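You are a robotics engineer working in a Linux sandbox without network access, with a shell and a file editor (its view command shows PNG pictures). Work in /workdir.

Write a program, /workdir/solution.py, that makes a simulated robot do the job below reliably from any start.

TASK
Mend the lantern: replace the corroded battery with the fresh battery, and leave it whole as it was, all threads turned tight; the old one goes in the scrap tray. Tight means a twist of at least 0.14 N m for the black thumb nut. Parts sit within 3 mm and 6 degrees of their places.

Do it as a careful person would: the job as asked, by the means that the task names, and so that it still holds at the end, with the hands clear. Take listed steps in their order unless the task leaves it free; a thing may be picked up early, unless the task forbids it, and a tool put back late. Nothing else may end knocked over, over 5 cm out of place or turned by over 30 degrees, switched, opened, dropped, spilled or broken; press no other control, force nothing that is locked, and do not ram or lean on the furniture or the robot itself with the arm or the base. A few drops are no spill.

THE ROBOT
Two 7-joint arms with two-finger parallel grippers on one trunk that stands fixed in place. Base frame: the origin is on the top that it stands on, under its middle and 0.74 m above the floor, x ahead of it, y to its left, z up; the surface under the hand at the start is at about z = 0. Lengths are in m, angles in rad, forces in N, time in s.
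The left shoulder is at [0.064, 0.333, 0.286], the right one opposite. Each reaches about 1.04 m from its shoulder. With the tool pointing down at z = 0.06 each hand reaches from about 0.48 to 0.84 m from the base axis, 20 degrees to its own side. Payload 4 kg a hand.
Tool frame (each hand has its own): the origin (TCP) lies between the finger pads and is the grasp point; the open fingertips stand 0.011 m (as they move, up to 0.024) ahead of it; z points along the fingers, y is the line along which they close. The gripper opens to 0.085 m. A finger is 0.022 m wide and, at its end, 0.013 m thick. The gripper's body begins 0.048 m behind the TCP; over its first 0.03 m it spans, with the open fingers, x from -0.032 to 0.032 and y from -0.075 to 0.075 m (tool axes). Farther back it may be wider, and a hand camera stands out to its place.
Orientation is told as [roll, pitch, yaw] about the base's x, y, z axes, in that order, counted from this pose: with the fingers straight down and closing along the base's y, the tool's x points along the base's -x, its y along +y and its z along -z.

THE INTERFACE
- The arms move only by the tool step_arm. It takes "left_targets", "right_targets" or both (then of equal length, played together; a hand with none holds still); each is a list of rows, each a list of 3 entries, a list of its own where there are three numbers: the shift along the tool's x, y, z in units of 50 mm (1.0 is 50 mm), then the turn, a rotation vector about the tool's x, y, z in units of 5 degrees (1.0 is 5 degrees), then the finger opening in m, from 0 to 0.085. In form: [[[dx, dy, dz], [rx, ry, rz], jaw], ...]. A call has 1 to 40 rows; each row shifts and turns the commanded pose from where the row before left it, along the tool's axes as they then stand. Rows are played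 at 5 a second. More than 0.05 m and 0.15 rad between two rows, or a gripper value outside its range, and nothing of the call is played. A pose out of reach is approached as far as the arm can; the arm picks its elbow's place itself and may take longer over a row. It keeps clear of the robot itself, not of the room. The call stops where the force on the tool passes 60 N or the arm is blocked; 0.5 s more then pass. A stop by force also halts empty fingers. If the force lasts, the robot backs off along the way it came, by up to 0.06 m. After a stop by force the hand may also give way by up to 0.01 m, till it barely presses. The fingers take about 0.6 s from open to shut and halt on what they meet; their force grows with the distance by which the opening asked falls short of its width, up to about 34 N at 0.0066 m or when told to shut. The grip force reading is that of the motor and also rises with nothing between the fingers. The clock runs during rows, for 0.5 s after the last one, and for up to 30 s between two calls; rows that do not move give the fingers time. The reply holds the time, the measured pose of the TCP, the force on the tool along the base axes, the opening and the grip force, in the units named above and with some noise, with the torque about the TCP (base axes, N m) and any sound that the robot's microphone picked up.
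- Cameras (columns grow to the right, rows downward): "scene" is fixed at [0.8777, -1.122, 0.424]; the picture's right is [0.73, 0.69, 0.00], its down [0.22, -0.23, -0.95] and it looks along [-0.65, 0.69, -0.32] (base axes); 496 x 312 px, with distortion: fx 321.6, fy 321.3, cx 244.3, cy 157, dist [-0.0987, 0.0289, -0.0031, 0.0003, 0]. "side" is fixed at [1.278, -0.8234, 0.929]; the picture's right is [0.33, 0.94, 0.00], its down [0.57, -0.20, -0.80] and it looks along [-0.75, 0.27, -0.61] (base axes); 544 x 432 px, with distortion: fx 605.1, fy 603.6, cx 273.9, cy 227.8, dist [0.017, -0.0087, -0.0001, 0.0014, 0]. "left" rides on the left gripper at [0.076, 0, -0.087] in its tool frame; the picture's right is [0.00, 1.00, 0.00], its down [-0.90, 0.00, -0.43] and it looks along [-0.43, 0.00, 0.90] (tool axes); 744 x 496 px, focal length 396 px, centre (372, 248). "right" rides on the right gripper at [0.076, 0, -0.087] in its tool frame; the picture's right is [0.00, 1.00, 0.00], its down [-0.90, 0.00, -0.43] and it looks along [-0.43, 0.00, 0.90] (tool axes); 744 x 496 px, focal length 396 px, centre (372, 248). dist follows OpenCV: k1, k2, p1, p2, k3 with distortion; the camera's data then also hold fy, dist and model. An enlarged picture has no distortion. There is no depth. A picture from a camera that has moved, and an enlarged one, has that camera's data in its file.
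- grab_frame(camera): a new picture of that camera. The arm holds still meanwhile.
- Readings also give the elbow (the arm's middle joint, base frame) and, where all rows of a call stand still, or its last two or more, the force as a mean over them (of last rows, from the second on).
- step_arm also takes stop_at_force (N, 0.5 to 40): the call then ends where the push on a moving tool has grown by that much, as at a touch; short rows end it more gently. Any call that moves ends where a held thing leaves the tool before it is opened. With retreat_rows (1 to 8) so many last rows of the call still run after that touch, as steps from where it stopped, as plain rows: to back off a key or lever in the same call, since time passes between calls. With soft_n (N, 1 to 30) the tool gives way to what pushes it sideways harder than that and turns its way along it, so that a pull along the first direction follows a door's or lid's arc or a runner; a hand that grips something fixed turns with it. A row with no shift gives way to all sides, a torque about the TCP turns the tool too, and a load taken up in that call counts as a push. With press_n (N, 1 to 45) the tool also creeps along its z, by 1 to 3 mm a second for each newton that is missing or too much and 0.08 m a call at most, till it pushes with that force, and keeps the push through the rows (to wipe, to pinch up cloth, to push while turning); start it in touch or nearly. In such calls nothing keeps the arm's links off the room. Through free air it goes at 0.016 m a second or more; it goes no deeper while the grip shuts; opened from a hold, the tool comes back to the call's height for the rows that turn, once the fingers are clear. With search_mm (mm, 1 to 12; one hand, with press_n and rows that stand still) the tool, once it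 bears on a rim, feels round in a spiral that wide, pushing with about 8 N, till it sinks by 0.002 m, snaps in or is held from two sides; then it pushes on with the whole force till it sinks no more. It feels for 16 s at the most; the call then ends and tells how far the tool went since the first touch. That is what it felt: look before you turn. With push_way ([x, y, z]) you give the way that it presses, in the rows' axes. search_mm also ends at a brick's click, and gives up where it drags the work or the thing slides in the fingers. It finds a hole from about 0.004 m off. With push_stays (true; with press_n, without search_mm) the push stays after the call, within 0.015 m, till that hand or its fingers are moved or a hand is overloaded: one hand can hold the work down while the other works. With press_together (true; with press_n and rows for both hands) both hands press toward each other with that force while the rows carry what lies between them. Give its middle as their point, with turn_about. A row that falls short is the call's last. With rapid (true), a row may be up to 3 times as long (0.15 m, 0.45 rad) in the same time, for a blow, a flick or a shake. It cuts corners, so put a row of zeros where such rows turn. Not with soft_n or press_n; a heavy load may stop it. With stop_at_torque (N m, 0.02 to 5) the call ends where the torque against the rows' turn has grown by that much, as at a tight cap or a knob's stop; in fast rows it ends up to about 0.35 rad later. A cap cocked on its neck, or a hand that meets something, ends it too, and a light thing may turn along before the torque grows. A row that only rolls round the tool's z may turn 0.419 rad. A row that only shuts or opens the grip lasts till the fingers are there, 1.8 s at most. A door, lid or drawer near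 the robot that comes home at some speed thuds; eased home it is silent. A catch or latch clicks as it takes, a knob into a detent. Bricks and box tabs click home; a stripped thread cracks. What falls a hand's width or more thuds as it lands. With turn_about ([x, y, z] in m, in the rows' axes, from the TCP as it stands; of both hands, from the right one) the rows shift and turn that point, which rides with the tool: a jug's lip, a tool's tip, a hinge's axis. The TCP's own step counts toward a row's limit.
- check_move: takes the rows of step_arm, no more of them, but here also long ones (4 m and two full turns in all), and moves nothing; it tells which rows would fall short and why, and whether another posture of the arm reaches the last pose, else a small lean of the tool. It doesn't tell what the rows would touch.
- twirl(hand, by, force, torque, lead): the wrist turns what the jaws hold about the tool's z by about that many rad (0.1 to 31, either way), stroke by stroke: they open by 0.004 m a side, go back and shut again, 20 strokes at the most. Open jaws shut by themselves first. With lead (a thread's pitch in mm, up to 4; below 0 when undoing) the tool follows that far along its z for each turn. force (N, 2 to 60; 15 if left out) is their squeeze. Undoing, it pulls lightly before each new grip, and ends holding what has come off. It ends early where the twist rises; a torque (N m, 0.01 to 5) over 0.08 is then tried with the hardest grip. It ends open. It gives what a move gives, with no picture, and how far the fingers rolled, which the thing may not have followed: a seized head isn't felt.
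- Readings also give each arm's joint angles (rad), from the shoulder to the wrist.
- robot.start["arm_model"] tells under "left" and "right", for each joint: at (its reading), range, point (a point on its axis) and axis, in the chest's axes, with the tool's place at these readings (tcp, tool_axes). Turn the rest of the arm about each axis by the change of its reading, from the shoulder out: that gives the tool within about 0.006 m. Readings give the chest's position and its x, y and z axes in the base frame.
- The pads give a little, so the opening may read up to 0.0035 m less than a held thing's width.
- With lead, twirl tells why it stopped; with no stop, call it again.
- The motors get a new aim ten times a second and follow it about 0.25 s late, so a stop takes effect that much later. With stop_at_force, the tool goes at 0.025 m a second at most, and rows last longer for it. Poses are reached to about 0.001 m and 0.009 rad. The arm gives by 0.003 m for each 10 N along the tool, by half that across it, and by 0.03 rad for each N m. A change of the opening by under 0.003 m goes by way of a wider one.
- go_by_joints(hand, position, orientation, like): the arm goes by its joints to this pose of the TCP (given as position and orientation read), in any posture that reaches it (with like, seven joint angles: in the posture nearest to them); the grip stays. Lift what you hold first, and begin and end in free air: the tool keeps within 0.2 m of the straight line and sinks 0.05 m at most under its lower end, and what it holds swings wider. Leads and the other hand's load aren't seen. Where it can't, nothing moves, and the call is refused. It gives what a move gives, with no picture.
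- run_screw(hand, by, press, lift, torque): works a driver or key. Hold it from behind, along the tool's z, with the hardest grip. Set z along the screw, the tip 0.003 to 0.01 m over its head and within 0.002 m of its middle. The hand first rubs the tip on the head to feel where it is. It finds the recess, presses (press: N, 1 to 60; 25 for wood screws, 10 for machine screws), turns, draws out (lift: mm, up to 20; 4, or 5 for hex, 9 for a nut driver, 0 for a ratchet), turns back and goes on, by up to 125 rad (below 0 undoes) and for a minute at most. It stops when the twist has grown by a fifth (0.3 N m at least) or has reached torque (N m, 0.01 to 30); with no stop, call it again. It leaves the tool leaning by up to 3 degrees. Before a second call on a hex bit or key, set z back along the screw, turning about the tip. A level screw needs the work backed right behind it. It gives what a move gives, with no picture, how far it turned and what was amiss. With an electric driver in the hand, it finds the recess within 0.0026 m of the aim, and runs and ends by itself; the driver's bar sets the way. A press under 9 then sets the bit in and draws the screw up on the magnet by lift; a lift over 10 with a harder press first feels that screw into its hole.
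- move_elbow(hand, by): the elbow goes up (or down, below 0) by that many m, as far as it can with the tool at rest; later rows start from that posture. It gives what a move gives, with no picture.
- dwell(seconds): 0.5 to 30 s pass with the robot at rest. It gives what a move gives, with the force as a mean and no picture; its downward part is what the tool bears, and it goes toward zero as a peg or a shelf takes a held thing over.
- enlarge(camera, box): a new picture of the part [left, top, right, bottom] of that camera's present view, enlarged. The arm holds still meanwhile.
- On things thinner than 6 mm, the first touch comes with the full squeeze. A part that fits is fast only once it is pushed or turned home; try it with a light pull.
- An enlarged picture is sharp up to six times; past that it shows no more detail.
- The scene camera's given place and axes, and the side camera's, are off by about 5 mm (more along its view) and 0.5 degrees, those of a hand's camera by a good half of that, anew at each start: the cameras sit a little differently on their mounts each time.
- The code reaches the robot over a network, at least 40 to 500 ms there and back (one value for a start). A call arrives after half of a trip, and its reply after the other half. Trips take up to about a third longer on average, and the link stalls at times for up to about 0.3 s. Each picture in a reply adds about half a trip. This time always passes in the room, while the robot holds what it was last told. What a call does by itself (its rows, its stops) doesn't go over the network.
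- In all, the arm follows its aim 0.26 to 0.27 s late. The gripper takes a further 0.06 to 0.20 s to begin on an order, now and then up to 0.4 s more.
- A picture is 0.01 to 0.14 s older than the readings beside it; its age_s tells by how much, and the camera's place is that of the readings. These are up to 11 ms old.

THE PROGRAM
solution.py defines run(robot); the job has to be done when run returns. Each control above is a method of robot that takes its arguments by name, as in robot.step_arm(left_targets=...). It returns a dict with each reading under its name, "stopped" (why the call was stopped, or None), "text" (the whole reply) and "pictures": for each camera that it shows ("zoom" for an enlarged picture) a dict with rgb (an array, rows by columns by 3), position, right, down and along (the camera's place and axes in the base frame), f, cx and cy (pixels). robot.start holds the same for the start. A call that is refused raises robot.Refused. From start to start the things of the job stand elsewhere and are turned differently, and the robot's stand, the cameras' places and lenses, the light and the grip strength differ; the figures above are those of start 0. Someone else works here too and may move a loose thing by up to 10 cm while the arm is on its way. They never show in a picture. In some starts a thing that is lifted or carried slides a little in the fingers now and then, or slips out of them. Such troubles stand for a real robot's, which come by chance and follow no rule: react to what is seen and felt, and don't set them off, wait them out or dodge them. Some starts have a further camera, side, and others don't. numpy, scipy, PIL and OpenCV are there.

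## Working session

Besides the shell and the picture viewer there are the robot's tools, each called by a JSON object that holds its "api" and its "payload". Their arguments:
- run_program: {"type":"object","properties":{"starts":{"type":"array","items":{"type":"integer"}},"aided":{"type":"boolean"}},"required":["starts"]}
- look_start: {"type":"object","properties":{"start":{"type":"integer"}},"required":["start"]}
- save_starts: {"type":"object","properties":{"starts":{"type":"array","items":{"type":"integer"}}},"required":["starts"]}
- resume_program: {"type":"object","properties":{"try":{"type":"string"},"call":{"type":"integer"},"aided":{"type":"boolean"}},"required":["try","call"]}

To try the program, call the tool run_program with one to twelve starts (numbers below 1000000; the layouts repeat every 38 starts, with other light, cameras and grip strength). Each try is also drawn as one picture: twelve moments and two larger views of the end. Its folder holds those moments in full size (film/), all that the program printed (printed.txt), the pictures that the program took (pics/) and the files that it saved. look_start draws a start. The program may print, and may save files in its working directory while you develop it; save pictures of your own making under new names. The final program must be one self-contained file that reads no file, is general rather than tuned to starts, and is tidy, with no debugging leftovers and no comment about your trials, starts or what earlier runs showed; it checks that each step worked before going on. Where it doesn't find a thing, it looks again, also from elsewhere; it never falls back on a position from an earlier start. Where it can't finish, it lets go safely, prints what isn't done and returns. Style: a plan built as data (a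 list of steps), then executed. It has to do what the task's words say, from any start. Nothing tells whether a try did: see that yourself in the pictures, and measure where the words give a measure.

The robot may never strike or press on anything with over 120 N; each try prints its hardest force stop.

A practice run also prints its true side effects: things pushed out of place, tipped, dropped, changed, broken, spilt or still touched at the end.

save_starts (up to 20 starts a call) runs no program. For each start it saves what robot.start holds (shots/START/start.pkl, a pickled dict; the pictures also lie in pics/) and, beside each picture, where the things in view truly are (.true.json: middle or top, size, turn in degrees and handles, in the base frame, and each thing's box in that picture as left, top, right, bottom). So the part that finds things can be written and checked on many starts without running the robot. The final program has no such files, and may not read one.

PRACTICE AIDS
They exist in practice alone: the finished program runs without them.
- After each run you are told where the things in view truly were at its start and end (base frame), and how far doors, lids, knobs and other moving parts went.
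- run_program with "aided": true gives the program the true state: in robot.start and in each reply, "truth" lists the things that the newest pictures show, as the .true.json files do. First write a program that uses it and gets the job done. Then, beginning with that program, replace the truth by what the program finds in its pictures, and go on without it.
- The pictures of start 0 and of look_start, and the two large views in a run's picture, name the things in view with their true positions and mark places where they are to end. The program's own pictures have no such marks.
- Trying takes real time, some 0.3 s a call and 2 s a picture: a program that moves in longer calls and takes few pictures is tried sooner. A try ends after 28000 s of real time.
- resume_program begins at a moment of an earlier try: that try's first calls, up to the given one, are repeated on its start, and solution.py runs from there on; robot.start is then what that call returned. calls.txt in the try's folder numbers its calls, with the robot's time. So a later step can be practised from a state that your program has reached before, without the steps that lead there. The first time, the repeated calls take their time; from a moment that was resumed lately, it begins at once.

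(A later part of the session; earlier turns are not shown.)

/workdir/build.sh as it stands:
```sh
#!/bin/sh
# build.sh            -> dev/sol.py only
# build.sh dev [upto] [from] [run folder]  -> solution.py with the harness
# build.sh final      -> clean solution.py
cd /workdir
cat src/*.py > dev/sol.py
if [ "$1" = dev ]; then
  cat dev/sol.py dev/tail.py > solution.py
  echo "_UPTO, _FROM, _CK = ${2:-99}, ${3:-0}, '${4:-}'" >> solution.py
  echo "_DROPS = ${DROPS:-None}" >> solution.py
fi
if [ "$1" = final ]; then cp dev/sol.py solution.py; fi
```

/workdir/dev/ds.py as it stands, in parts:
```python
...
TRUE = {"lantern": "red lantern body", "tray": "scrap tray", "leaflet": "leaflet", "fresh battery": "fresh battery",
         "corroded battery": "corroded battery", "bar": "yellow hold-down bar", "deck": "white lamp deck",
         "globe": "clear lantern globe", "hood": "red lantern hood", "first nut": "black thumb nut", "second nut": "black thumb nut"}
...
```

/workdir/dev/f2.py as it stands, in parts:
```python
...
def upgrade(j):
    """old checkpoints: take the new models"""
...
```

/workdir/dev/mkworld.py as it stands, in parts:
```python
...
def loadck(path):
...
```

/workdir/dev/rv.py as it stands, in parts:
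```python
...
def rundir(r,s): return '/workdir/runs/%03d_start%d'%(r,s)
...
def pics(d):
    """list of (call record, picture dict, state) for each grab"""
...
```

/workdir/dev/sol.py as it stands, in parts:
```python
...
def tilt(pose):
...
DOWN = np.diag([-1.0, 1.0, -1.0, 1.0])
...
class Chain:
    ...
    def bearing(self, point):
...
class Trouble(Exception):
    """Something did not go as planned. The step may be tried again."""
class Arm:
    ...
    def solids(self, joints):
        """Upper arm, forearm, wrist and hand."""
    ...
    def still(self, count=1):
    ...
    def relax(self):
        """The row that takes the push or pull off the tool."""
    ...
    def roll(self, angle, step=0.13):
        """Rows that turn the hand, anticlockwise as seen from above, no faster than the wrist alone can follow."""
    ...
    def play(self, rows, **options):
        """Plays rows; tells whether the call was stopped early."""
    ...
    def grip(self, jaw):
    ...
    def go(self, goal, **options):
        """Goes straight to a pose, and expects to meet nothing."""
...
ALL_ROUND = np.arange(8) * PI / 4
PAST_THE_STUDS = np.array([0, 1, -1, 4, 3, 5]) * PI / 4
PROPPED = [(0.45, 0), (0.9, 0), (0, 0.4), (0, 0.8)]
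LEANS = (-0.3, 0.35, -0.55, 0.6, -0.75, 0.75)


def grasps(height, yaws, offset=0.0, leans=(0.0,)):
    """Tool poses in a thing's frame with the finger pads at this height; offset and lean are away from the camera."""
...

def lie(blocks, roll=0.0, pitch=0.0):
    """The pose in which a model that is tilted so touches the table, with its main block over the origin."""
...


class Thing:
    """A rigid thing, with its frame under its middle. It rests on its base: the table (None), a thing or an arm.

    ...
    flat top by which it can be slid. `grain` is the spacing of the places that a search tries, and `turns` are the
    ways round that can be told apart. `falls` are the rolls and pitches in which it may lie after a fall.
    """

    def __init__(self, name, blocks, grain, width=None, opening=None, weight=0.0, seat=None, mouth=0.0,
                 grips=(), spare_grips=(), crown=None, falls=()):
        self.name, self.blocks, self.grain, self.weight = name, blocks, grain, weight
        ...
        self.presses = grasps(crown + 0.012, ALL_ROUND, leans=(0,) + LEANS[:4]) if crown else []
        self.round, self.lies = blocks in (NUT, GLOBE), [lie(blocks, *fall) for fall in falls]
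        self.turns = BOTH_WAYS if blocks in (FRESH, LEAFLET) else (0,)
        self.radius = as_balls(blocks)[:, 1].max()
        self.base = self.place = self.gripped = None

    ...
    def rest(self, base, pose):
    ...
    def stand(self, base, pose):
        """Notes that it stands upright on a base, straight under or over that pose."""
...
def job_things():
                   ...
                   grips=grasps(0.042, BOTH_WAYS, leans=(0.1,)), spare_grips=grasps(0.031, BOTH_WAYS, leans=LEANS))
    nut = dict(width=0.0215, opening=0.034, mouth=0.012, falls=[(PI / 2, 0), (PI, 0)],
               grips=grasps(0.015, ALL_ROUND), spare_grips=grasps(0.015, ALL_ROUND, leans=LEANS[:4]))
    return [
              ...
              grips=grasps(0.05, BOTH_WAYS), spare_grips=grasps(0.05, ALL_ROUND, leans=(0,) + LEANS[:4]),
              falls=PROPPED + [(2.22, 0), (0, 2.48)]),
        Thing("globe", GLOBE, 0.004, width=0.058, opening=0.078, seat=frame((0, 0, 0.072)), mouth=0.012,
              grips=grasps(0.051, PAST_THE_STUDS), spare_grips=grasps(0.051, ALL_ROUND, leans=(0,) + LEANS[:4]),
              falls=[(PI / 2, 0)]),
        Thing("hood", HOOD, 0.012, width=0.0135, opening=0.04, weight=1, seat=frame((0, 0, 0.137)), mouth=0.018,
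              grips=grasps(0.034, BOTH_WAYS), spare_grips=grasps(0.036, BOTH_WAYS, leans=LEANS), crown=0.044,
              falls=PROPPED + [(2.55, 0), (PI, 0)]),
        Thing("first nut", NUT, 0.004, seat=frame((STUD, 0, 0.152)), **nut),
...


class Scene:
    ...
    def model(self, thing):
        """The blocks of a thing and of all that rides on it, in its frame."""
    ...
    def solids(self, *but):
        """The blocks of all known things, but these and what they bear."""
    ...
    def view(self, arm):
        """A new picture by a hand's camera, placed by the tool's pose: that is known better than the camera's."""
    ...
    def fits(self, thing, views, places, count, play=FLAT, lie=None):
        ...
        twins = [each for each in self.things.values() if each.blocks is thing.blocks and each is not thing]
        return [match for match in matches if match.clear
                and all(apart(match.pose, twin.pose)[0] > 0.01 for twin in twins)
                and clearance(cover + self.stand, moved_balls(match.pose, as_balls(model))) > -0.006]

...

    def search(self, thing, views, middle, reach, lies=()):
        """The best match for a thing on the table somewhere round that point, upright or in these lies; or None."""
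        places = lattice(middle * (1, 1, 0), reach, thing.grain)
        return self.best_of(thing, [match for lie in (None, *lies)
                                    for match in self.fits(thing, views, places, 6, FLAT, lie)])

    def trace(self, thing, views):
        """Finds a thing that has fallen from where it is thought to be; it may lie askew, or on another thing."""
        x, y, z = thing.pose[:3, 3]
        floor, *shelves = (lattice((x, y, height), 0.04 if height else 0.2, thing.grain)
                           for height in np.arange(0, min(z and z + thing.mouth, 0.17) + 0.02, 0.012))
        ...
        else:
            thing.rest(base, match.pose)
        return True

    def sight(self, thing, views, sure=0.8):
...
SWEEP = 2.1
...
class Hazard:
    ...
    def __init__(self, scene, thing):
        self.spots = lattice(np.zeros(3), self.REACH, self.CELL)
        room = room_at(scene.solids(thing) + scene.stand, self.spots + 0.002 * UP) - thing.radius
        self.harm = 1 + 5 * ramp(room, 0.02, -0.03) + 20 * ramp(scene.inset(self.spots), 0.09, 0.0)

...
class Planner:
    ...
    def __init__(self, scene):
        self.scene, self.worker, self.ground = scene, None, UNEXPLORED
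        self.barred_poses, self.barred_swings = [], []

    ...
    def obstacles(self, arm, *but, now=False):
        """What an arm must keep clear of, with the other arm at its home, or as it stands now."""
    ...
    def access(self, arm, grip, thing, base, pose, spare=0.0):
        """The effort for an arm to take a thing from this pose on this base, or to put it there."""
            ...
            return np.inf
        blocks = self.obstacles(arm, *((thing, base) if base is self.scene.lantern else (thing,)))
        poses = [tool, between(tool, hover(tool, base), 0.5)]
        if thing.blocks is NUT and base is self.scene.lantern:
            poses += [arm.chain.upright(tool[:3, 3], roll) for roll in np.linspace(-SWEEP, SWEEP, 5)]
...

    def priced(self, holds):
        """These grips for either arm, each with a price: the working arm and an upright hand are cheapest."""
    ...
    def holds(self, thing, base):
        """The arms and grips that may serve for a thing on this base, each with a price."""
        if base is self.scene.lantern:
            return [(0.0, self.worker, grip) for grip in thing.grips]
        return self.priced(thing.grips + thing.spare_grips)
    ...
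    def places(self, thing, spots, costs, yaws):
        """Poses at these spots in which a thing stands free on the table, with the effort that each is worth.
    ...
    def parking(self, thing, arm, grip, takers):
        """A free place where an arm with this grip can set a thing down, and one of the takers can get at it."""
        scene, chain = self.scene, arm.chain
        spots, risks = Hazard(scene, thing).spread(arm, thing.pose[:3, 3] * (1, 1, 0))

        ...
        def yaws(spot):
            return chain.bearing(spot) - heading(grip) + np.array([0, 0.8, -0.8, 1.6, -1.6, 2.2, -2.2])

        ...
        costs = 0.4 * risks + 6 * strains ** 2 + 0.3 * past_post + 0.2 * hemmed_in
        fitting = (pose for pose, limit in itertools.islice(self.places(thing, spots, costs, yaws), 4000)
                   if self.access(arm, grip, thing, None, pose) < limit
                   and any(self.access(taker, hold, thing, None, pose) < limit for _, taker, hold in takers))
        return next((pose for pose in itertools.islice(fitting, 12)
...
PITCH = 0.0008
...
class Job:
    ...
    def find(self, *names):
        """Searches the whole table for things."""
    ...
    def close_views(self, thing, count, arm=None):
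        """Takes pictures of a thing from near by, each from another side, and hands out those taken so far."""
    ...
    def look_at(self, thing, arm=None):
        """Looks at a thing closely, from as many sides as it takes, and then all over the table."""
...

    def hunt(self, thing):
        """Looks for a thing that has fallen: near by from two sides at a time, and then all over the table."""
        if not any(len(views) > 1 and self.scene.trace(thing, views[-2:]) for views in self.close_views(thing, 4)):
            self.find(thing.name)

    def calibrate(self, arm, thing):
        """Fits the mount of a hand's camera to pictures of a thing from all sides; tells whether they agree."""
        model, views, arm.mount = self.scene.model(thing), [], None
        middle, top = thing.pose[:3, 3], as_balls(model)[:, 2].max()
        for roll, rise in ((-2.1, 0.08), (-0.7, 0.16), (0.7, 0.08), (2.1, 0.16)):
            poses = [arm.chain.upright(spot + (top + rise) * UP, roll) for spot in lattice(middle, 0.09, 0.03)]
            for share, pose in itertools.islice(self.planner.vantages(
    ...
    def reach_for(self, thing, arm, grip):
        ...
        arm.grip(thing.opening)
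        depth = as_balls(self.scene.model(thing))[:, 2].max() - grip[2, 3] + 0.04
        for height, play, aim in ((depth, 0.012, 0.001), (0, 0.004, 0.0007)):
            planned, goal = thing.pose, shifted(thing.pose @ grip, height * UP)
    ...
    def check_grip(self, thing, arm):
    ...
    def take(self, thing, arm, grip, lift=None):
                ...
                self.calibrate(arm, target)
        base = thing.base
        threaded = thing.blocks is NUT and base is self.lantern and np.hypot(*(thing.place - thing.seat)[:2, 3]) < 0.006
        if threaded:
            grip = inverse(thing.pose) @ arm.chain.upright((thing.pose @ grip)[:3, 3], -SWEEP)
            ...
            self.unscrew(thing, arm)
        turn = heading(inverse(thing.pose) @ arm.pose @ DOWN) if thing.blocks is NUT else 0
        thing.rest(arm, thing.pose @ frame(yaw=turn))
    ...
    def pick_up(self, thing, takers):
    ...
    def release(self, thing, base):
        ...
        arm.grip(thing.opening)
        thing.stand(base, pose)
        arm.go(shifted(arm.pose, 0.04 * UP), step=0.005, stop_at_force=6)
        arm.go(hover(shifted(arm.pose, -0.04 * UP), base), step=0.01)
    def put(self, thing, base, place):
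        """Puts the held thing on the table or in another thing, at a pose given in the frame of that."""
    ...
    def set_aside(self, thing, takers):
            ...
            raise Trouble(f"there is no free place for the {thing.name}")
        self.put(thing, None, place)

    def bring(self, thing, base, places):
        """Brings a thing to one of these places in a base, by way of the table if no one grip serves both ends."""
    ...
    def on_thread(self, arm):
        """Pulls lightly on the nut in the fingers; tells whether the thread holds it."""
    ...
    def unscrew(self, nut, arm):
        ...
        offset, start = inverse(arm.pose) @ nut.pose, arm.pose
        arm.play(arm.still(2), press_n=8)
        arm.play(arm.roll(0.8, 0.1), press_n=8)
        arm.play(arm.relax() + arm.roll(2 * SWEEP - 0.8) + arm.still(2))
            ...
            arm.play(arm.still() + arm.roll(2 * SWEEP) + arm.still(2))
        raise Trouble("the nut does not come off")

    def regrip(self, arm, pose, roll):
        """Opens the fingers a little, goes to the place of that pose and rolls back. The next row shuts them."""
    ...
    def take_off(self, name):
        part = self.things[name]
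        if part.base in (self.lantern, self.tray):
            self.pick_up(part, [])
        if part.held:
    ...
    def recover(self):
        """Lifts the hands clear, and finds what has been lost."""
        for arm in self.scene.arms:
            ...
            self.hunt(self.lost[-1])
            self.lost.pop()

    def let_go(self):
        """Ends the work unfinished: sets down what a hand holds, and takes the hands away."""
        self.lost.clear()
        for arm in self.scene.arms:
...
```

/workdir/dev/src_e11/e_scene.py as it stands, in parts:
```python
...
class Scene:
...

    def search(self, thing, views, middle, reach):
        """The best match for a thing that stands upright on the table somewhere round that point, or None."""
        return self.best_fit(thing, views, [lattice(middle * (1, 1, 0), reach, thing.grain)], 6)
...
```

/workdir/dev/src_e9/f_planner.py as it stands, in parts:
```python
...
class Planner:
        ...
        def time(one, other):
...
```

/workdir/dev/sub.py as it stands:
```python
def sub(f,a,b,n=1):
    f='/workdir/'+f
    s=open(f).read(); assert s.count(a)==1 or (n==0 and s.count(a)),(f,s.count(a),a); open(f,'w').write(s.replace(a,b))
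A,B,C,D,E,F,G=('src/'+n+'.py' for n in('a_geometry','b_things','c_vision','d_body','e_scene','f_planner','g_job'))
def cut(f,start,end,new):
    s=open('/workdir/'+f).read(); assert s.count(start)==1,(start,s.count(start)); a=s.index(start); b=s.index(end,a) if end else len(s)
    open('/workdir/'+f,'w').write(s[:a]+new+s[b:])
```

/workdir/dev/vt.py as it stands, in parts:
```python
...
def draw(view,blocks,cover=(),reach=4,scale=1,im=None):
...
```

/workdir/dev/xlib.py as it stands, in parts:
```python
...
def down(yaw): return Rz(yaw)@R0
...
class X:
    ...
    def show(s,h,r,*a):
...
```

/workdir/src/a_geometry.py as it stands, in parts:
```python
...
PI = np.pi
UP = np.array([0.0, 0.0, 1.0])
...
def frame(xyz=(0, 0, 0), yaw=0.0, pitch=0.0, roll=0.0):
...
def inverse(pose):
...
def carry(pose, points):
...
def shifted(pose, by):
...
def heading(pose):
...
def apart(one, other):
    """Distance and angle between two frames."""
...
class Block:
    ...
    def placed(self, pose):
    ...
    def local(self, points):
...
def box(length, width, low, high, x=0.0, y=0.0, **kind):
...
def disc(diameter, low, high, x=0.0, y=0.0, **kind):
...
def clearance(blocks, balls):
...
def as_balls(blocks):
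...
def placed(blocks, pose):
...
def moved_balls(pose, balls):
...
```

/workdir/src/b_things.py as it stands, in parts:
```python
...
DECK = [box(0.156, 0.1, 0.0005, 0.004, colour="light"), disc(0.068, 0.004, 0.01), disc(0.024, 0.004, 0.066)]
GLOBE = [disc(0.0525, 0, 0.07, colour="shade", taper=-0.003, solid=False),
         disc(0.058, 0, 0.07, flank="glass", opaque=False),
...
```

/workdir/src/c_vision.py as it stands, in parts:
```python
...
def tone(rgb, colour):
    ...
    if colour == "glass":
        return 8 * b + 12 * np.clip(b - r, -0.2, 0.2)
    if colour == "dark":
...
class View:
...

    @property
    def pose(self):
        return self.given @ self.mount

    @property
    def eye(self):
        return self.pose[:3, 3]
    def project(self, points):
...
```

View /workdir/pics/t.png

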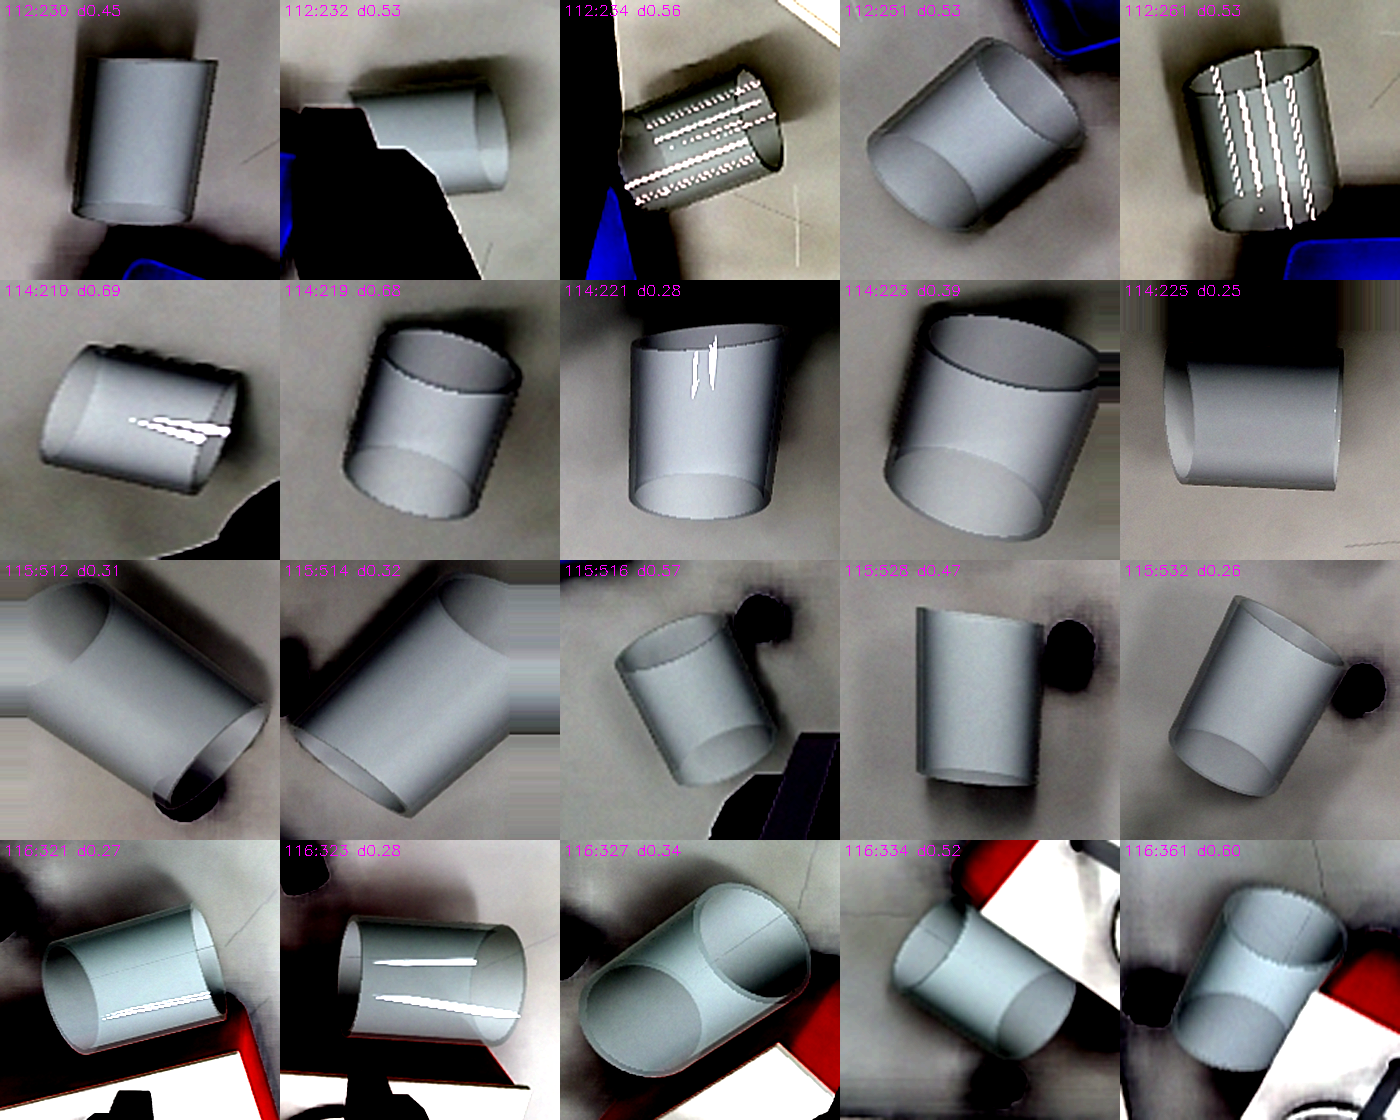

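```bash
cd /workdir/dev; cat > f4.py <<'E'
from f2 import *
import pickle
def lyingviews(name,starts,lo=30):
    out=[]
    for s in starts:
        d=rundir(31,s); steps=[(int(m.group(2)),int(m.group(1))) for m in re.finditer(r'==== (\d+) .*call (\d+)',open(d+'/log.txt').read())]; seen=[]
        for x in pics(d):
            cam=x[0]['args']['camera']
            if cam not in('left','right'): continue
            for t in x[2].get('truth',[]):
                if name in t['name'] and t.get('tilt',0)>lo and t['centre'][2]<0.07:
                    step=max(k for c,k in steps if c<x[0]['n']); j=upgrade(loadck(d+'/ck%02d.pkl'%step)); arm=j.scene.arms[cam=='right']
                    v=view(x,arm.mount if arm.mount is not None else np.eye(4)); v.trued=arm.mount is not None
                    c=np.array([t['centre']])
                    ring=c+t['size'][0]*0.6*np.array([(1,0,0),(0,1,0),(-1,0,0),(0,-1,0)])
                    th=[q for q in j.things.values() if TRUE[q.name]==t['name']]; th=min(th,key=lambda q:np.linalg.norm(q.pose[:2,3]-c[0,:2]) if q.base is None else 0.05+0.01*(q.name[0]=='s'))
                    if v.shows(ring,j.scene.solids(th)).sum()<3 or any(np.linalg.norm(v.eye-e)<0.03 and np.allclose(c,c2,atol=0.01) for e,c2 in seen): continue
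                    seen.append((v.eye,c)); out.append((s,x[0]['n'],j,th,v,t))
    return out
if __name__=='__main__':
    L=lyingviews('globe',(112,114,115,116)); print(len(L))
    pickle.dump([(s,n,v,t) for s,n,j,th,v,t in L],open('/tmp/lg.pkl','wb'))
    B=GLOBE[1]
    for s in (112,114,115,116):
        V=[(v,t) for s2,n,j,th,v,t in L if s2==s]; c=V[0][1]['centre']; res=[]
        def prof(yaw,ds):
            P=frame((c[0],c[1],0),yaw)@lie(GLOBE,PI/2); b=B.placed(P); out=[]
            for v,t in V:
                p,o,a=outline(b,b.local(v.eye),48); lg=np.log(cv2.blur(v.rgb,(2,2))+np.float32(10))
                out.append([[v.read(lg[...,k],v.project(carry(b.pose,p+d*o))) for k in range(3)] for d in ds])
            return np.array(out)
        sc=[np.nanmedian((lambda q:(q[:,0,2]-q[:,0,0])-(q[:,1,2]-q[:,1,0]))(prof(y,(-0.003,0.003)))) for y in np.arange(0,PI,0.1)]
        y=np.arange(0,PI,0.1)[np.argmax(sc)]; q=prof(y,(-0.008,-0.005,-0.002,0.002,0.005)); print(s,len(V),'yaw',y)
        for nm,val in(('r',q[:,:,0]),('g',q[:,:,1]),('b',q[:,:,2]),('b-r',q[:,:,2]-q[:,:,0]),('g-r',q[:,:,1]-q[:,:,0])):
            d=val-val[:,3:4]
            print('  ',nm,' | '.join(str(np.nanpercentile(d[:,k],(20,50,80)).round(3)) for k in (0,1,2,4)))
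E
python f4.py
```

```text
68
112 11 yaw 2.3000000000000003
   r [-0.07   0.006  0.138] | [-0.107 -0.02   0.096] | [-0.116 -0.024  0.064] | [-0.018  0.012  0.05 ]
   g [-0.053  0.017  0.143] | [-0.089 -0.012  0.101] | [-0.099 -0.021  0.069] | [-0.021  0.012  0.045]
   b [-0.047  0.034  0.164] | [-0.088 -0.006  0.121] | [-0.113 -0.019  0.084] | [-0.021  0.013  0.051]
   b-r [0.012 0.03  0.04 ] | [0.011 0.024 0.033] | [0.001 0.013 0.023] | [-0.007 -0.     0.006]
   g-r [0.005 0.014 0.022] | [0.005 0.014 0.021] | [0.002 0.009 0.017] | [-0.007 -0.002  0.004]
114 11 yaw 0.4
   r [-0.082  0.063  0.216] | [-0.141  0.027  0.153] | [-0.127 -0.003  0.076] | [0.    0.026 0.078]
   g [-0.064  0.073  0.221] | [-0.128  0.034  0.16 ] | [-0.117  0.     0.083] | [0.    0.024 0.073]
   b [-0.051  0.098  0.266] | [-0.117  0.052  0.198] | [-0.117  0.008  0.104] | [0.    0.024 0.076]
   b-r [0.02  0.038 0.057] | [0.014 0.032 0.05 ] | [0.001 0.019 0.033] | [-0.011  0.     0.007]
   g-r [0.    0.009 0.018] | [-0.     0.009  0.017] | [-0.002  0.006  0.013] | [-0.008 -0.002  0.005]
115 27 yaw 2.5
   r [-0.044  0.035  0.157] | [-0.079  0.009  0.111] | [-0.104 -0.016  0.063] | [0.    0.02  0.069]
   g [-0.029  0.049  0.17 ] | [-0.061  0.025  0.121] | [-0.091 -0.008  0.072] | [0.    0.017 0.065]
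   b [-0.018  0.072  0.202] | [-0.055  0.043  0.149] | [-0.093  0.     0.091] | [0.    0.018 0.073]
   b-r [0.023 0.038 0.049] | [0.018 0.032 0.043] | [0.004 0.018 0.032] | [-0.007  0.001  0.008]
   g-r [0.006 0.015 0.023] | [0.006 0.014 0.023] | [0.002 0.01  0.019] | [-0.009 -0.001  0.004]
116 19 yaw 0.30000000000000004
   r [-0.045  0.083  0.299] | [-0.056  0.056  0.268] | [-0.044  0.027  0.19 ] | [-0.03   0.015  0.045]
   g [-0.008  0.129  0.431] | [-0.017  0.09   0.399] | [-0.028  0.051  0.282] | [-0.09   0.006  0.037]
   b [-0.006  0.149  0.466] | [-0.018  0.104  0.413] | [-0.031  0.056  0.3  ] | [-0.1    0.006  0.04 ]
   b-r [0.027 0.057 0.108] | [0.023 0.049 0.102] | [0.007 0.033 0.088] | [-0.047 -0.006  0.006]
   g-r [0.018 0.041 0.08 ] | [0.016 0.036 0.079] | [0.007 0.024 0.064] | [-0.042 -0.007  0.003]
```

```bash
cd /workdir/dev; cat > f5.py <<'E'
from f4 import *
import sol
L=lyingviews(sys.argv[1],eval(sys.argv[2]))
def work(a):
    cv2.setNumThreads(1); s,n,j,t,v,q=L[a]; rng=np.random.default_rng(a); t0=time.time()
    t.rest(None,frame((*(np.array(q['centre'][:2])+rng.uniform(-0.1,0.1,2)),0)))
    m=j.scene.search(t,[v],t.pose[:3,3],0.15,t.lies)
    return s,n,np.linalg.norm(v.eye-q['centre']),m and (np.linalg.norm(carry(m.pose,[[0,0,q['size'][2]/2]])[0]-q['centre']),m.hits,m.shown,np.degrees(tilt(m.pose))-q['tilt'],np.degrees(np.arctan2(*m.pose[1::-1,2]))),time.time()-t0
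def run(tag):
    with Pool(2) as p: R=p.map(work,range(len(L)),1)
    ok=[r for r in R if r[3] and r[3][0]<0.008 and abs(r[3][3])<20]
    print(tag,len(R),'ok',len(ok),'near ok %d/%d'%(sum(r[2]<0.4 for r in ok),sum(r[2]<0.4 for r in R)),'err %.1f'%(1000*np.median([r[3][0] for r in ok])),'share',np.percentile([r[3][1]/r[3][2] for r in ok],(10,50)).round(2),'t %.1f'%np.mean([r[4] for r in R]),
       'wrong',['%d:%d %.0fmm %d/%d t%.0f'%(r[0],r[1],r[3][0]*1000,*r[3][1:4]) for r in R if r[3] and r not in ok],flush=True)
    if os.environ.get('V'): print([(r[0],r[1],round(r[2],2),r[3] and (round(r[3][4]),r[3][1],r[3][2])) for r in R])
if __name__=='__main__':
    if len(sys.argv)>3:
        old=sol.tone
        for gain,kb in eval(sys.argv[3]):
            def tone(rgb,colour):
                if colour!='glass': return old(rgb,colour)
                r,g,b=np.moveaxis(np.log(rgb+np.float32(10)),-1,0); return gain*(b-r)+kb*b
            sol.tone=tone; run((gain,kb))
    else: run('')
E
timeout 570 python f5.py globe "(112,114,115,116)" "[(25,0),(45,0),(80,0)]"
```

```text
(25, 0) 68 ok 28 near ok 19/25 err 2.1 share [0.75 0.92] t 2.6 wrong []
(45, 0) 68 ok 46 near ok 24/25 err 2.1 share [0.83 0.95] t 2.5 wrong []
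(80, 0) 68 ok 53 near ok 24/25 err 2.1 share [0.88 0.95] t 2.2 wrong ['112:323 112mm 31/44 t0', '115:516 108mm 17/19 t-0']
```

```bash
cd /workdir/dev; python - <<'E'
from sub import *
sub(C,"return 8 * b + 12 * np.clip(b - r, -0.2, 0.2)","return 65 * (b - r)")
E
../build.sh; V=1 timeout 280 python f5.py nut "(113,115,116,120)"; V=1 timeout 280 python f5.py deck "(118,119,123)"
```

```text
 29 ok 8 near ok 2/7 err 4.2 share [0.63 0.66] t 3.4 wrong ['119:409 68mm 21/27 t-96', '119:437 122mm 23/36 t-96', '123:329 149mm 18/21 t-18', '123:356 161mm 23/36 t5', '123:435 60mm 27/40 t101', '123:451 54mm 26/37 t5']
[(119, 298, np.float64(0.39), None), (119, 300, np.float64(0.42), None), (119, 302, np.float64(0.37), None), (119, 304, np.float64(0.45), None), (119, 338, np.float64(0.46), None), (119, 342, np.float64(0.47), None), (119, 357, np.float64(0.48), None), (119, 382, np.float64(0.69), None), (119, 384, np.float64(0.5), None), (119, 409, np.float64(0.59), (94, 21, 27)), (119, 437, np.float64(0.56), (-81, 23, 36)), (119, 453, np.float64(0.5), None), (119, 468, np.float64(0.59), None), (119, 475, np.float64(0.46), None), (123, 279, np.float64(0.26), (149, 37, 59)), (123, 283, np.float64(0.3), (149, 38, 61)), (123, 286, np.float64(0.6), None), (123, 288, np.float64(0.46), (149, 37, 49)), (123, 311, np.float64(0.37), None), (123, 329, np.float64(0.19), (114, 18, 21)), (123, 350, np.float64(0.46), (148, 33, 50)), (123, 356, np.float64(0.25), (90, 23, 36)), (123, 362, np.float64(0.48), (149, 37, 49)), (123, 375, np.float64(0.49), (148, 30, 47)), (123, 394, np.float64(0.47), (149, 32, 47)), (123, 426, np.float64(0.56), None), (123, 433, np.float64(0.47), (148, 32, 48)), (123, 435, np.float64(0.59), (106, 27, 40)), (123, 451, np.float64(0.56), (79, 26, 37))]
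```

```bash
cd /workdir/dev; python - <<'E'
s=open('f4.py').read()
s=s.replace("j=upgrade(loadck(d+'/ck%02d.pkl'%step)); arm","j=J[step]=J.get(step) or upgrade(loadck(d+'/ck%02d.pkl'%step)); arm").replace("; seen=[]\n","; seen=[]; J={}\n")
s=s.replace("seen.append((v.eye,c));","if sum(o[0]==s for o in out)>=14 and np.linalg.norm(v.eye-c)>0.33 or sum(o[0]==s for o in out)>=24: continue\n                    seen.append((v.eye,c));")
open('f4.py','w').write(s)
s=open('f5.py').read()
s=s.replace("round(r[2],2)","float(round(r[2],2))")
open('f5.py','w').write(s)
E
timeout 500 python f2.py "range(112,124)" nut
```

```text
113 [127, 129] first nut old False | err [1.2 0.6 8. ] tilt 88/90 20/20 None rival None 38s 
113 [129, 131] first nut old True | err [112.1   4.1  -4.1] tilt 91/90 20/28 tray rival None 39s 
115 [129, 131] first nut old False | err [-0.  -0.2  1. ] tilt 89/90 43/46 None rival None 6s 
113 [155, 157] first nut old False | err [-1.9  0.  -2. ] tilt 89/90 19/25 None rival None 8s 
115 [131, 133] first nut old False | err [ 1.5 -2.4  4.9] tilt 162/90 21/29 None rival None 6s 
115 [133, 135] first nut old True | err [0.7 0.7 2.3] tilt 83/90 31/40 None rival 34/52 t6 6s 
115 [184, 186] second nut old True | err [-1.3  1.   0. ] tilt 0/0 60/60 None rival 30/32 t177 6s 
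116 [92, 94] first nut old True | err [-0.5  0.3 -0. ] tilt 0/0 58/61 None rival 33/33 t177 6s 
116 [145, 148] second nut old False | False False False rival None 7s ([0.477, -0.253, 0.011], 90)
116 [148, 152] second nut old False | False False False rival None 6s ([0.477, -0.253, 0.011], 90)
116 [152, 154] second nut old False | err [0.2 1.4 1.9] tilt 94/90 24/31 None rival 22/34 t21 7s 
119 [130, 132] first nut old True | err [-0.2  0.3 -3. ] tilt 0/0 54/57 lantern rival 31/33 t179 14s 
120 [171, 173] second nut old False | err [ 1.4 -1.3  3.9] tilt 170/47 25/32 lantern rival None 13s 
120 [173, 175] second nut old False | err [ 2.1 -1.5  4.6] tilt 155/47 25/29 lantern rival None 12s 
120 [175, 177] second nut old False | err [ 1.2 -0.1  3.5] tilt 94/47 30/46 lantern rival None 13s 
121 [115, 117] first nut old True | err [-0.2  0.2 -0.2] tilt 1/0 54/56 lantern rival 30/31 t179 15s 
121 [166, 168] second nut old False | False False False rival None 14s ([0.168, -0.163, 0.161], 0)
121 [168, 170] second nut old False | False False False rival None 14s ([0.168, -0.163, 0.161], 0)
122 [109, 111] first nut old True | err [ 0.  -0.6  0.5] tilt 3/0 56/57 lantern rival 29/30 t175 14s 
122 [170, 172] second nut old False | False False False rival None 13s ([0.402, -0.53, 0.161], 0)
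122 [172, 174] second nut old False | False False False rival None 14s ([0.402, -0.53, 0.161], 0)
```

```bash
cd /workdir/dev; cat > f6.py <<'E'
from f4 import *
ims=[]
for s,ns in ((119,(298,300,302,304)),(118,(229,231,233,235,250,260))):
    P={x[0]['n']:x for x in pics(rundir(31,s))}; j=upgrade(loadck(rundir(31,s)+'/ck08.pkl')); t=j.things['deck']
    ns=[n for n in sorted(P) if n>=ns[0]][:4]
    q=[q for n in ns for q in P[n][2]['truth'] if 'deck' in q['name']][0]; print(q)
    V=[view(P[n],j.scene.arms[P[n][0]['args']['camera']=='right'].mount) for n in ns]
    best=None
    for L in t.lies[-1:]:
        for turn in (0,PI):
            G=frame(yaw=np.radians(q['yaw'])+turn)@L; c=carry(G,[[0,0,0.033]])[0]; G=shifted(G,(np.array(q['centre'])-c)*(1,1,0))
            m=Match(DECK,G,V,j.scene.solids(t),ASKEW); print(c,m.hits,m.shown,np.degrees(tilt(m.pose)))
            if best is None or m.worth>best[0].worth: best=m,G
    ims+=[draw(v,placed(DECK,best[0].pose),j.scene.solids(t)) for v in V]
show(ims,3,560)
E
python f6.py
```

```text
{'name': 'white lamp deck', 'centre': [0.529, -0.394, 0.033], 'size': [0.156, 0.1, 0.066], 'yaw': -155.0, 'tilt': 142, 'foot_top_z': [-0.049, 0.115]}
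[-0.017 -0.008  0.033] 99 221 149.76932643017597
[0.017 0.008 0.033] 30 202 146.94646609058276
{'name': 'white lamp deck', 'centre': [0.338, -0.139, 0.033], 'size': [0.156, 0.1, 0.066], 'yaw': -22.0, 'tilt': 142, 'foot_top_z': [-0.049, 0.116]}
[ 0.018 -0.007  0.033] 28 115 142.6111524951975
[-0.018  0.007  0.033] 17 130 150.23166297603348
```

View /workdir/pics/t.png

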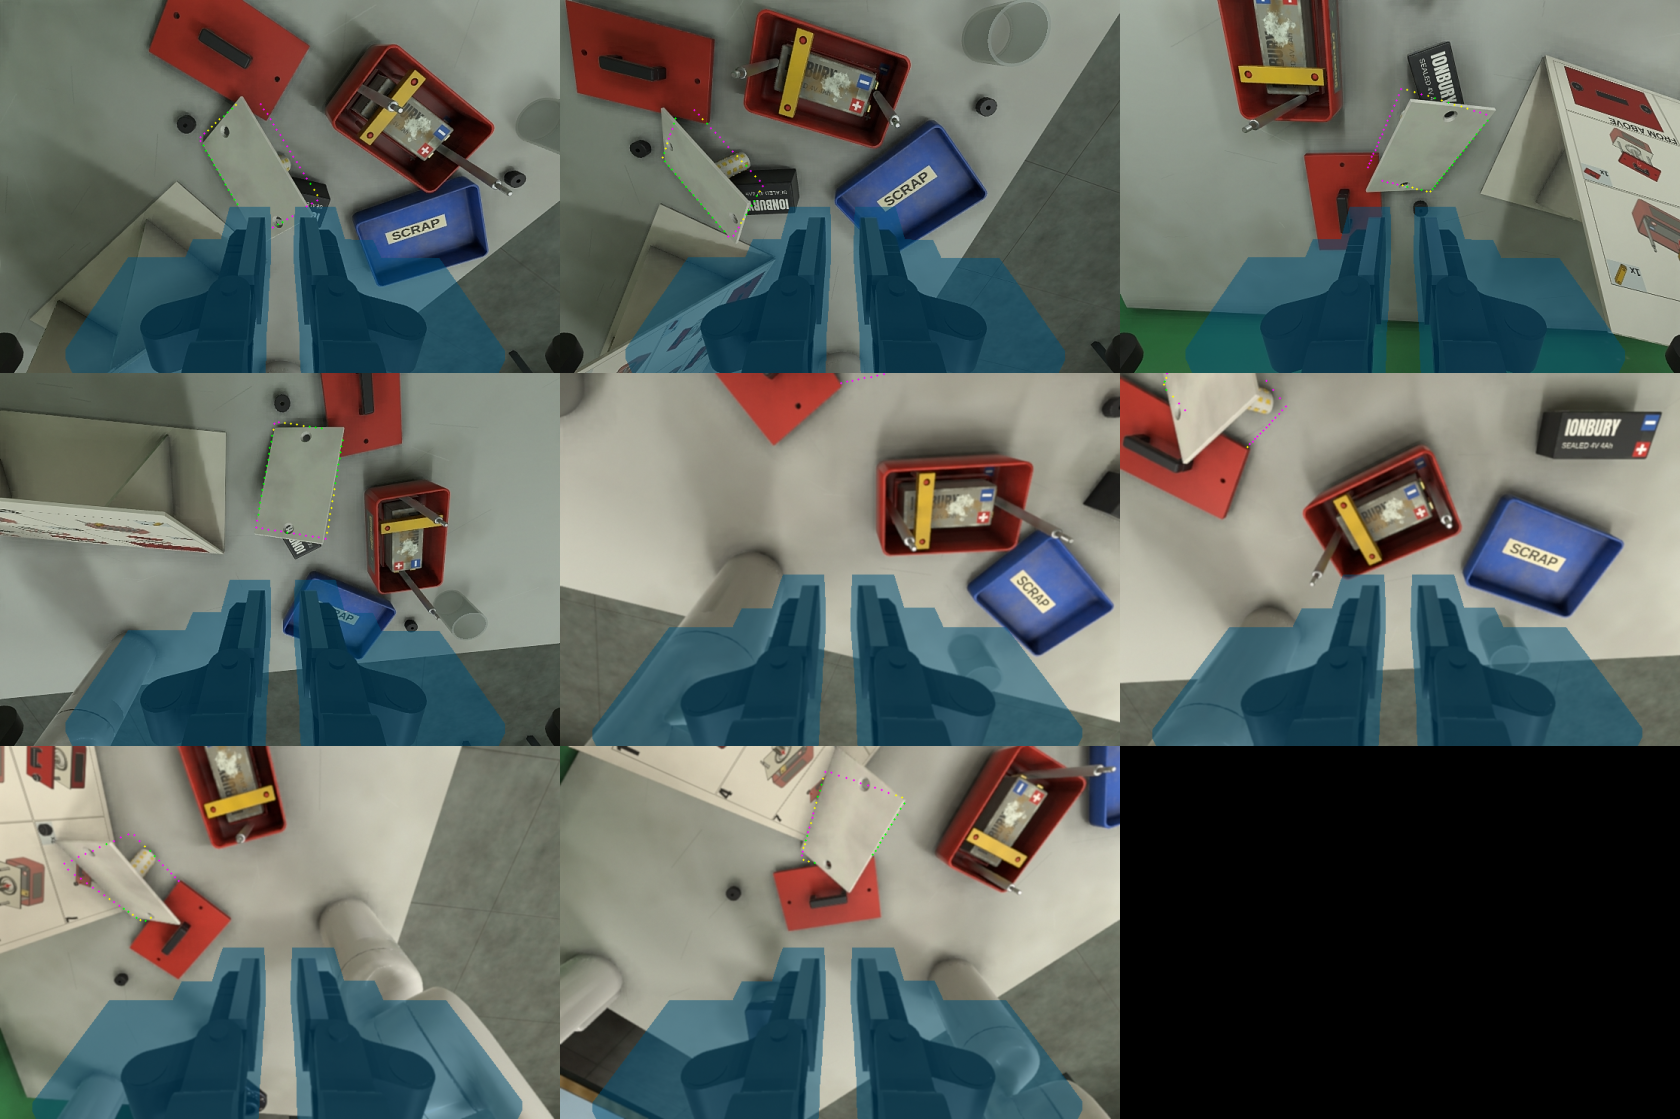

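```bash
cd /workdir/dev; cat > e9.py <<'E'
from sub import *
cut(E,'def lie(blocks','class Thing:','''def side_grasps(lean, height, short=0.0):
    """The two tool poses that lean so far toward a round thing's y axis, with the pads `short` of its middle."""
    return [pose for side in (1, -1) for pose in grasps(height, [-side * PI / 2], -side * short, [side * lean])]


def toppled(blocks, angle, bearing=0.0):
    """The pose of a model that is tilted about a level axis and touches the table, its main block over the origin."""
    pose = frame(yaw=bearing, roll=angle) @ frame(yaw=-bearing)
    x, y, _ = (pose @ main_block(blocks).pose)[:3, 3]
    return shifted(pose, (-x, -y, -moved_balls(pose, as_balls(blocks))[:, 2].min()))


''')
sub(E,'PROPPED = [(0.45, 0), (0.9, 0), (0, 0.4), (0, 0.8)]\n','')
sub(E,'''0.6, -0.75, 0.75)
''','''0.6, -0.75, 0.75)
PROPPED = list(itertools.product((0.4, 0.75), ALL_ROUND[:4]))
''')
sub(E,'''    ways round that can be told apart. `falls` are the rolls and pitches in which it may lie after a fall.
''','''    ways round that can be told apart. `lies` are the poses that it may end in after a fall. A round thing that lies
    on its side has its y axis up; `turners` are the grips that stand it up, and `carriers` move it as it lies.
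''')
sub(E,'crown=None, falls=()):','crown=None, falls=(), turners=(), carriers=()):')
sub(E,'''[lie(blocks, *fall) for fall in falls]
''','''[toppled(blocks, *fall) for fall in falls]
        self.turners, self.carriers = turners, carriers
''')
sub(E,'self.base = self.place = self.gripped = None','self.base = self.place = self.gripped = self.dropped_at = None')
sub(E,'''    @property
    def seated(self):''','''    @property
    def lying(self):
        return self.round and self.known and tilt(self.pose) > 0.5

    @property
    def seated(self):''')
sub(E,'''mouth=0.012, falls=[(PI / 2, 0), (PI, 0)],
               grips=grasps(0.015, ALL_ROUND), spare_grips=grasps(0.015, ALL_ROUND, leans=LEANS[:4]))''','''mouth=0.012, falls=[(PI / 2, 0)],
               grips=grasps(0.015, ALL_ROUND), spare_grips=grasps(0.015, ALL_ROUND, leans=LEANS[:4]),
               turners=side_grasps(PI / 4, 0.019, 0.0085), carriers=side_grasps(PI / 2, 0.0135, 0.0045))''')
sub(E,'falls=PROPPED + [(2.22, 0), (0, 2.48)]),','falls=PROPPED),')
sub(E,'falls=PROPPED + [(2.55, 0), (PI, 0)]),','falls=PROPPED),')
sub(E,'''              falls=[(PI / 2, 0)]),''','''              falls=[(PI / 2, 0)], turners=side_grasps(PI / 4, 0.048), carriers=side_grasps(PI / 2, 0.035)),''')
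sub(E,'''    def search(self, thing, views, middle, reach, lies=()):
        """The best match for a thing on the table somewhere round that point, upright or in these lies; or None."""''','''    def search(self, thing, views, middle, reach):
        """The best match for a thing that stands or lies on the table somewhere round that point, or None."""''')
sub(E,'for lie in (None, *lies)','for lie in (None, *thing.lies)')
sub(E,'''        return [match for match in matches if match.clear
                and all(apart(match.pose, twin.pose)[0] > 0.01 for twin in twins)
                and clearance(cover + self.stand, moved_balls(match.pose, as_balls(model))) > -0.006]''','''        solids = cover + self.stand + [box(4, 4, -0.1, 0)]
        return [match for match in matches if match.clear
                and all(apart(match.pose, twin.pose)[0] > 0.01 for twin in twins)
                and clearance(solids, moved_balls(match.pose, as_balls(model))) > -0.006]''')
sub(E,'''        else:
            thing.rest(base, match.pose)
        return True''','''        else:
            x_up, y_up = match.pose[2, :2]
            thing.rest(base, match.pose @ frame(yaw=np.arctan2(-x_up, y_up) * thing.round))
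        return True''')

sub(F,'self.barred_poses, self.barred_swings = [], []','self.barred_poses, self.barred_swings, self.barred_places = [], [], []',0)
sub(F,'''        blocks = self.obstacles(arm, *((thing, base) if base is self.scene.lantern else (thing,)))
''','''        fitted = base is self.scene.lantern and tilt(pose) < 0.5
        blocks = self.obstacles(arm, *((thing, base) if fitted else (thing,)))
''')
sub(F,'if thing.blocks is NUT and base is self.scene.lantern:','if thing.blocks is NUT and fitted:')
sub(F,'''        if base is self.scene.lantern:
            return [(0.0, self.worker''','''        if thing.lying:
            return self.priced(thing.turners + thing.carriers)
        if base is self.scene.lantern:
            return [(0.0, self.worker''')
sub(F,'''scene.solids(thing) + scene.stand
        wanted = ''','''scene.solids(thing) + scene.stand + self.barred_places
        wanted = ''')
sub(F,'''        scene, chain = self.scene, arm.chain
        spots, risks''','''        scene, chain, lie = self.scene, arm.chain, thing.lies[0] if thing.lying and grip[2, 2] > -0.3 else np.eye(4)
        spots, risks''')
sub(F,'chain.bearing(spot) - heading(grip) +','chain.bearing(spot) - heading(lie @ grip) +')
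sub(F,'''        fitting = (pose for pose, limit in itertools.islice(self.places(thing, spots, costs, yaws), 4000)
                   if self.access(arm, grip, thing, None, pose) < limit
                   and any(self.access(taker, hold, thing, None, pose) < limit for _, taker, hold in takers))''','''        fitting = (pose @ lie for pose, limit in itertools.islice(self.places(thing, spots, costs, yaws), 4000)
                   if self.access(arm, grip, thing, None, pose @ lie) < limit
                   and any(self.access(taker, hold, thing, None, pose @ lie) < limit for _, taker, hold in takers))''')

cut(G,'    def hunt(self','    def calibrate','''    def hunt(self, thing):
        """Looks for a thing that has fallen, near by and else all over the table, and then closely where it is."""
        def traced():
            return any(len(views) > 1 and self.scene.trace(thing, views[-2:]) for views in self.close_views(thing, 4))

        if not traced():
            self.find(thing.name)
        if not traced():
            raise Trouble(f"the {thing.name} is not to be made out")

''')
sub(G,'''        depth = as_balls(self.scene.model(thing))[:, 2].max() - grip[2, 3] + 0.04
''','''        depth = as_balls(placed(self.scene.model(thing), thing.pose))[:, 2].max() - (thing.pose @ grip)[2, 3] + 0.04
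''')
sub(G,'''        base = thing.base
        threaded = thing.blocks is NUT and base is self.lantern and np.hypot(*(thing.place - thing.seat)[:2, 3]) < 0.006
''','''        base, upright_nut = thing.base, thing.blocks is NUT and not thing.lying
        threaded = upright_nut and base is self.lantern and np.hypot(*(thing.place - thing.seat)[:2, 3]) < 0.006
''')
sub(G,'@ DOWN) if thing.blocks is NUT else 0','@ DOWN) if upright_nut else 0')
sub(G,'''        thing.stand(base, pose)
        arm.go(shifted''','''        (thing.rest if thing.lying else thing.stand)(base, pose)
        arm.go(shifted''')
sub(G,'''        self.put(thing, None, place)

''','''        self.planner.barred_places.append(disc(0.08, 0, 0.05, *place[:2, 3]))
        self.put(thing, None, place)
        self.planner.barred_places.pop()

    def stand_up(self, thing):
        """Stands up a round thing that lies on its side; it may first have to be laid in a better place."""
        if thing.blocks is GLOBE and thing.dropped_at is not None and not thing.held:
            # Its ends look alike, but it fell over with its top away from where it came down.
            if carry(inverse(thing.pose), thing.dropped_at)[2] > 0.035:
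                thing.rest(thing.base, thing.pose @ frame((0, 0, 0.07), pitch=PI))
        turners = self.planner.priced(thing.turners)
        for _ in range(3):
            if not thing.held:
                self.pick_up(thing, turners)
            self.set_aside(thing, turners)
            self.look_at(thing)
            if not thing.lying:
                return
        raise Trouble(f"the {thing.name} does not stay upright")

''')
cut(G,'''        arm.play(arm.still(2), press_n=8)
''','''        raise Trouble("the nut does not come off")''','''        for stroke in range(25):
            self.check_grip(nut, arm)
            if not self.on_thread(arm):
                nut.rest(nut.base, shifted(arm.pose, (0, 0, -offset[2, 3])) @ DOWN)
                return arm.grip(nut.width - 0.009)
            if stroke:
                self.regrip(arm, shifted(start, min(stroke * PITCH * SWEEP / PI, 0.005) * UP), -SWEEP)
            else:
                arm.play(arm.still(4), press_n=8)
                arm.play(arm.roll(0.8, 0.1), press_n=8)
            arm.play(arm.relax() + arm.roll(SWEEP - arm.rolled) + arm.still(2), stop_at_torque=0.18)
''')
sub(G,'''        if part.base in (self.lantern, self.tray):
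''','''        if not part.held and (part.pose[2, 3] > 0.003 or tilt(part.pose) > 0.2):
''')
sub(G,'''        x, y, z = thing.pose[:3, 3]
        for base, top''','''        x, y, z = thing.dropped_at = thing.pose[:3, 3]
        for base, top''')
sub(G,'''"""Lifts the hands clear, and finds what has been lost."""''','''"""Lifts the hands clear, finds what has been lost, and stands up what has fallen over."""''')
sub(G,'''            self.lost.pop()
''','''            self.lost.pop()
        for thing in self.things.values():
            if thing.lying:
                self.stand_up(thing)
''')
E
python e9.py; cd ..; ./build.sh; cd dev; sed -i 's/,0.15,t.lies)/,0.15)/' f5.py; V=1 timeout 400 python f5.py nut "(113,115,116)"
```

```text
 61 ok 43 near ok 27/41 err 1.0 share [0.79 0.94] t 2.0 wrong ['113:320 3mm 21/25 t-90', '113:479 1mm 20/26 t44', '113:482 4mm 20/27 t44', '113:484 3mm 20/28 t44']
[(113, 127, 0.4, (132, 20, 20)), (113, 149, 0.5, (-123, 18, 19)), (113, 155, 0.24, (130, 20, 26)), (113, 159, 0.41, (125, 21, 23)), (113, 167, 0.51, (-127, 19, 23)), (113, 181, 0.55, None), (113, 211, 0.53, (-121, 20, 22)), (113, 265, 0.36, (124, 18, 19)), (113, 268, 0.29, None), (113, 270, 0.26, (122, 21, 23)), (113, 293, 0.21, (121, 20, 22)), (113, 320, 0.33, (-21, 21, 25)), (113, 327, 0.43, None), (113, 331, 0.26, (122, 18, 21)), (113, 352, 0.24, (123, 26, 26)), (113, 370, 0.31, None), (113, 384, 0.3, None), (113, 384, 0.31, (121, 20, 20)), (113, 387, 0.26, None), (113, 417, 0.32, None), (113, 479, 0.25, (60, 20, 26)), (113, 482, 0.2, (145, 20, 27)), (113, 484, 0.17, (-119, 20, 28)), (113, 493, 0.21, None), (115, 129, 0.22, (-89, 22, 23)), (115, 131, 0.24, (-88, 21, 23)), (115, 133, 0.27, (-89, 15, 15)), (115, 135, 0.32, (-88, 18, 23)), (115, 137, 0.46, None), (115, 249, 0.31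, None), (115, 251, 0.41, None), (115, 262, 0.24, (-89, 24, 25)), (115, 288, 0.53, (86, 15, 15)), (115, 320, 0.45, (-127, 18, 23)), (115, 351, 0.24, (-88, 19, 21)), (115, 354, 0.15, (-89, 25, 32)), (115, 371, 0.26, (-88, 20, 26)), (115, 382, 0.1, (-89, 37, 44)), (115, 388, 0.24, (-88, 23, 23)), (115, 588, 0.29, (-90, 20, 20)), (116, 145, 0.32, (-145, 20, 21)), (116, 152, 0.24, None), (116, 161, 0.79, (-142, 18, 19)), (116, 171, 0.5, (-146, 18, 19)), (116, 173, 0.69, (18, 21, 23)), (116, 209, 0.45, (-143, 18, 19)), (116, 220, 0.71, (-47, 19, 23)), (116, 243, 0.57, (-144, 17, 19)), (116, 249, 0.56, (-144, 18, 19)), (116, 254, 0.49, (-145, 18, 20)), (116, 263, 0.29, None), (116, 269, 0.61, (-146, 18, 19)), (116, 271, 0.5, (-143, 19, 20)), (116, 281, 0.39, (-145, 16, 17)), (116, 286, 0.3, None), (116, 302, 0.27, (-144, 16, 17)), (116, 306, 0.23, (-145, 19, 21)), (116, 313, 0.29, (-145, 19, 20)), (116, 321, 0.3, (-146, 19, 19)), (116, 323, 0.27, (-149, 20, 23)), (116, 349, 0.29, (-146, 18, 19))]
```

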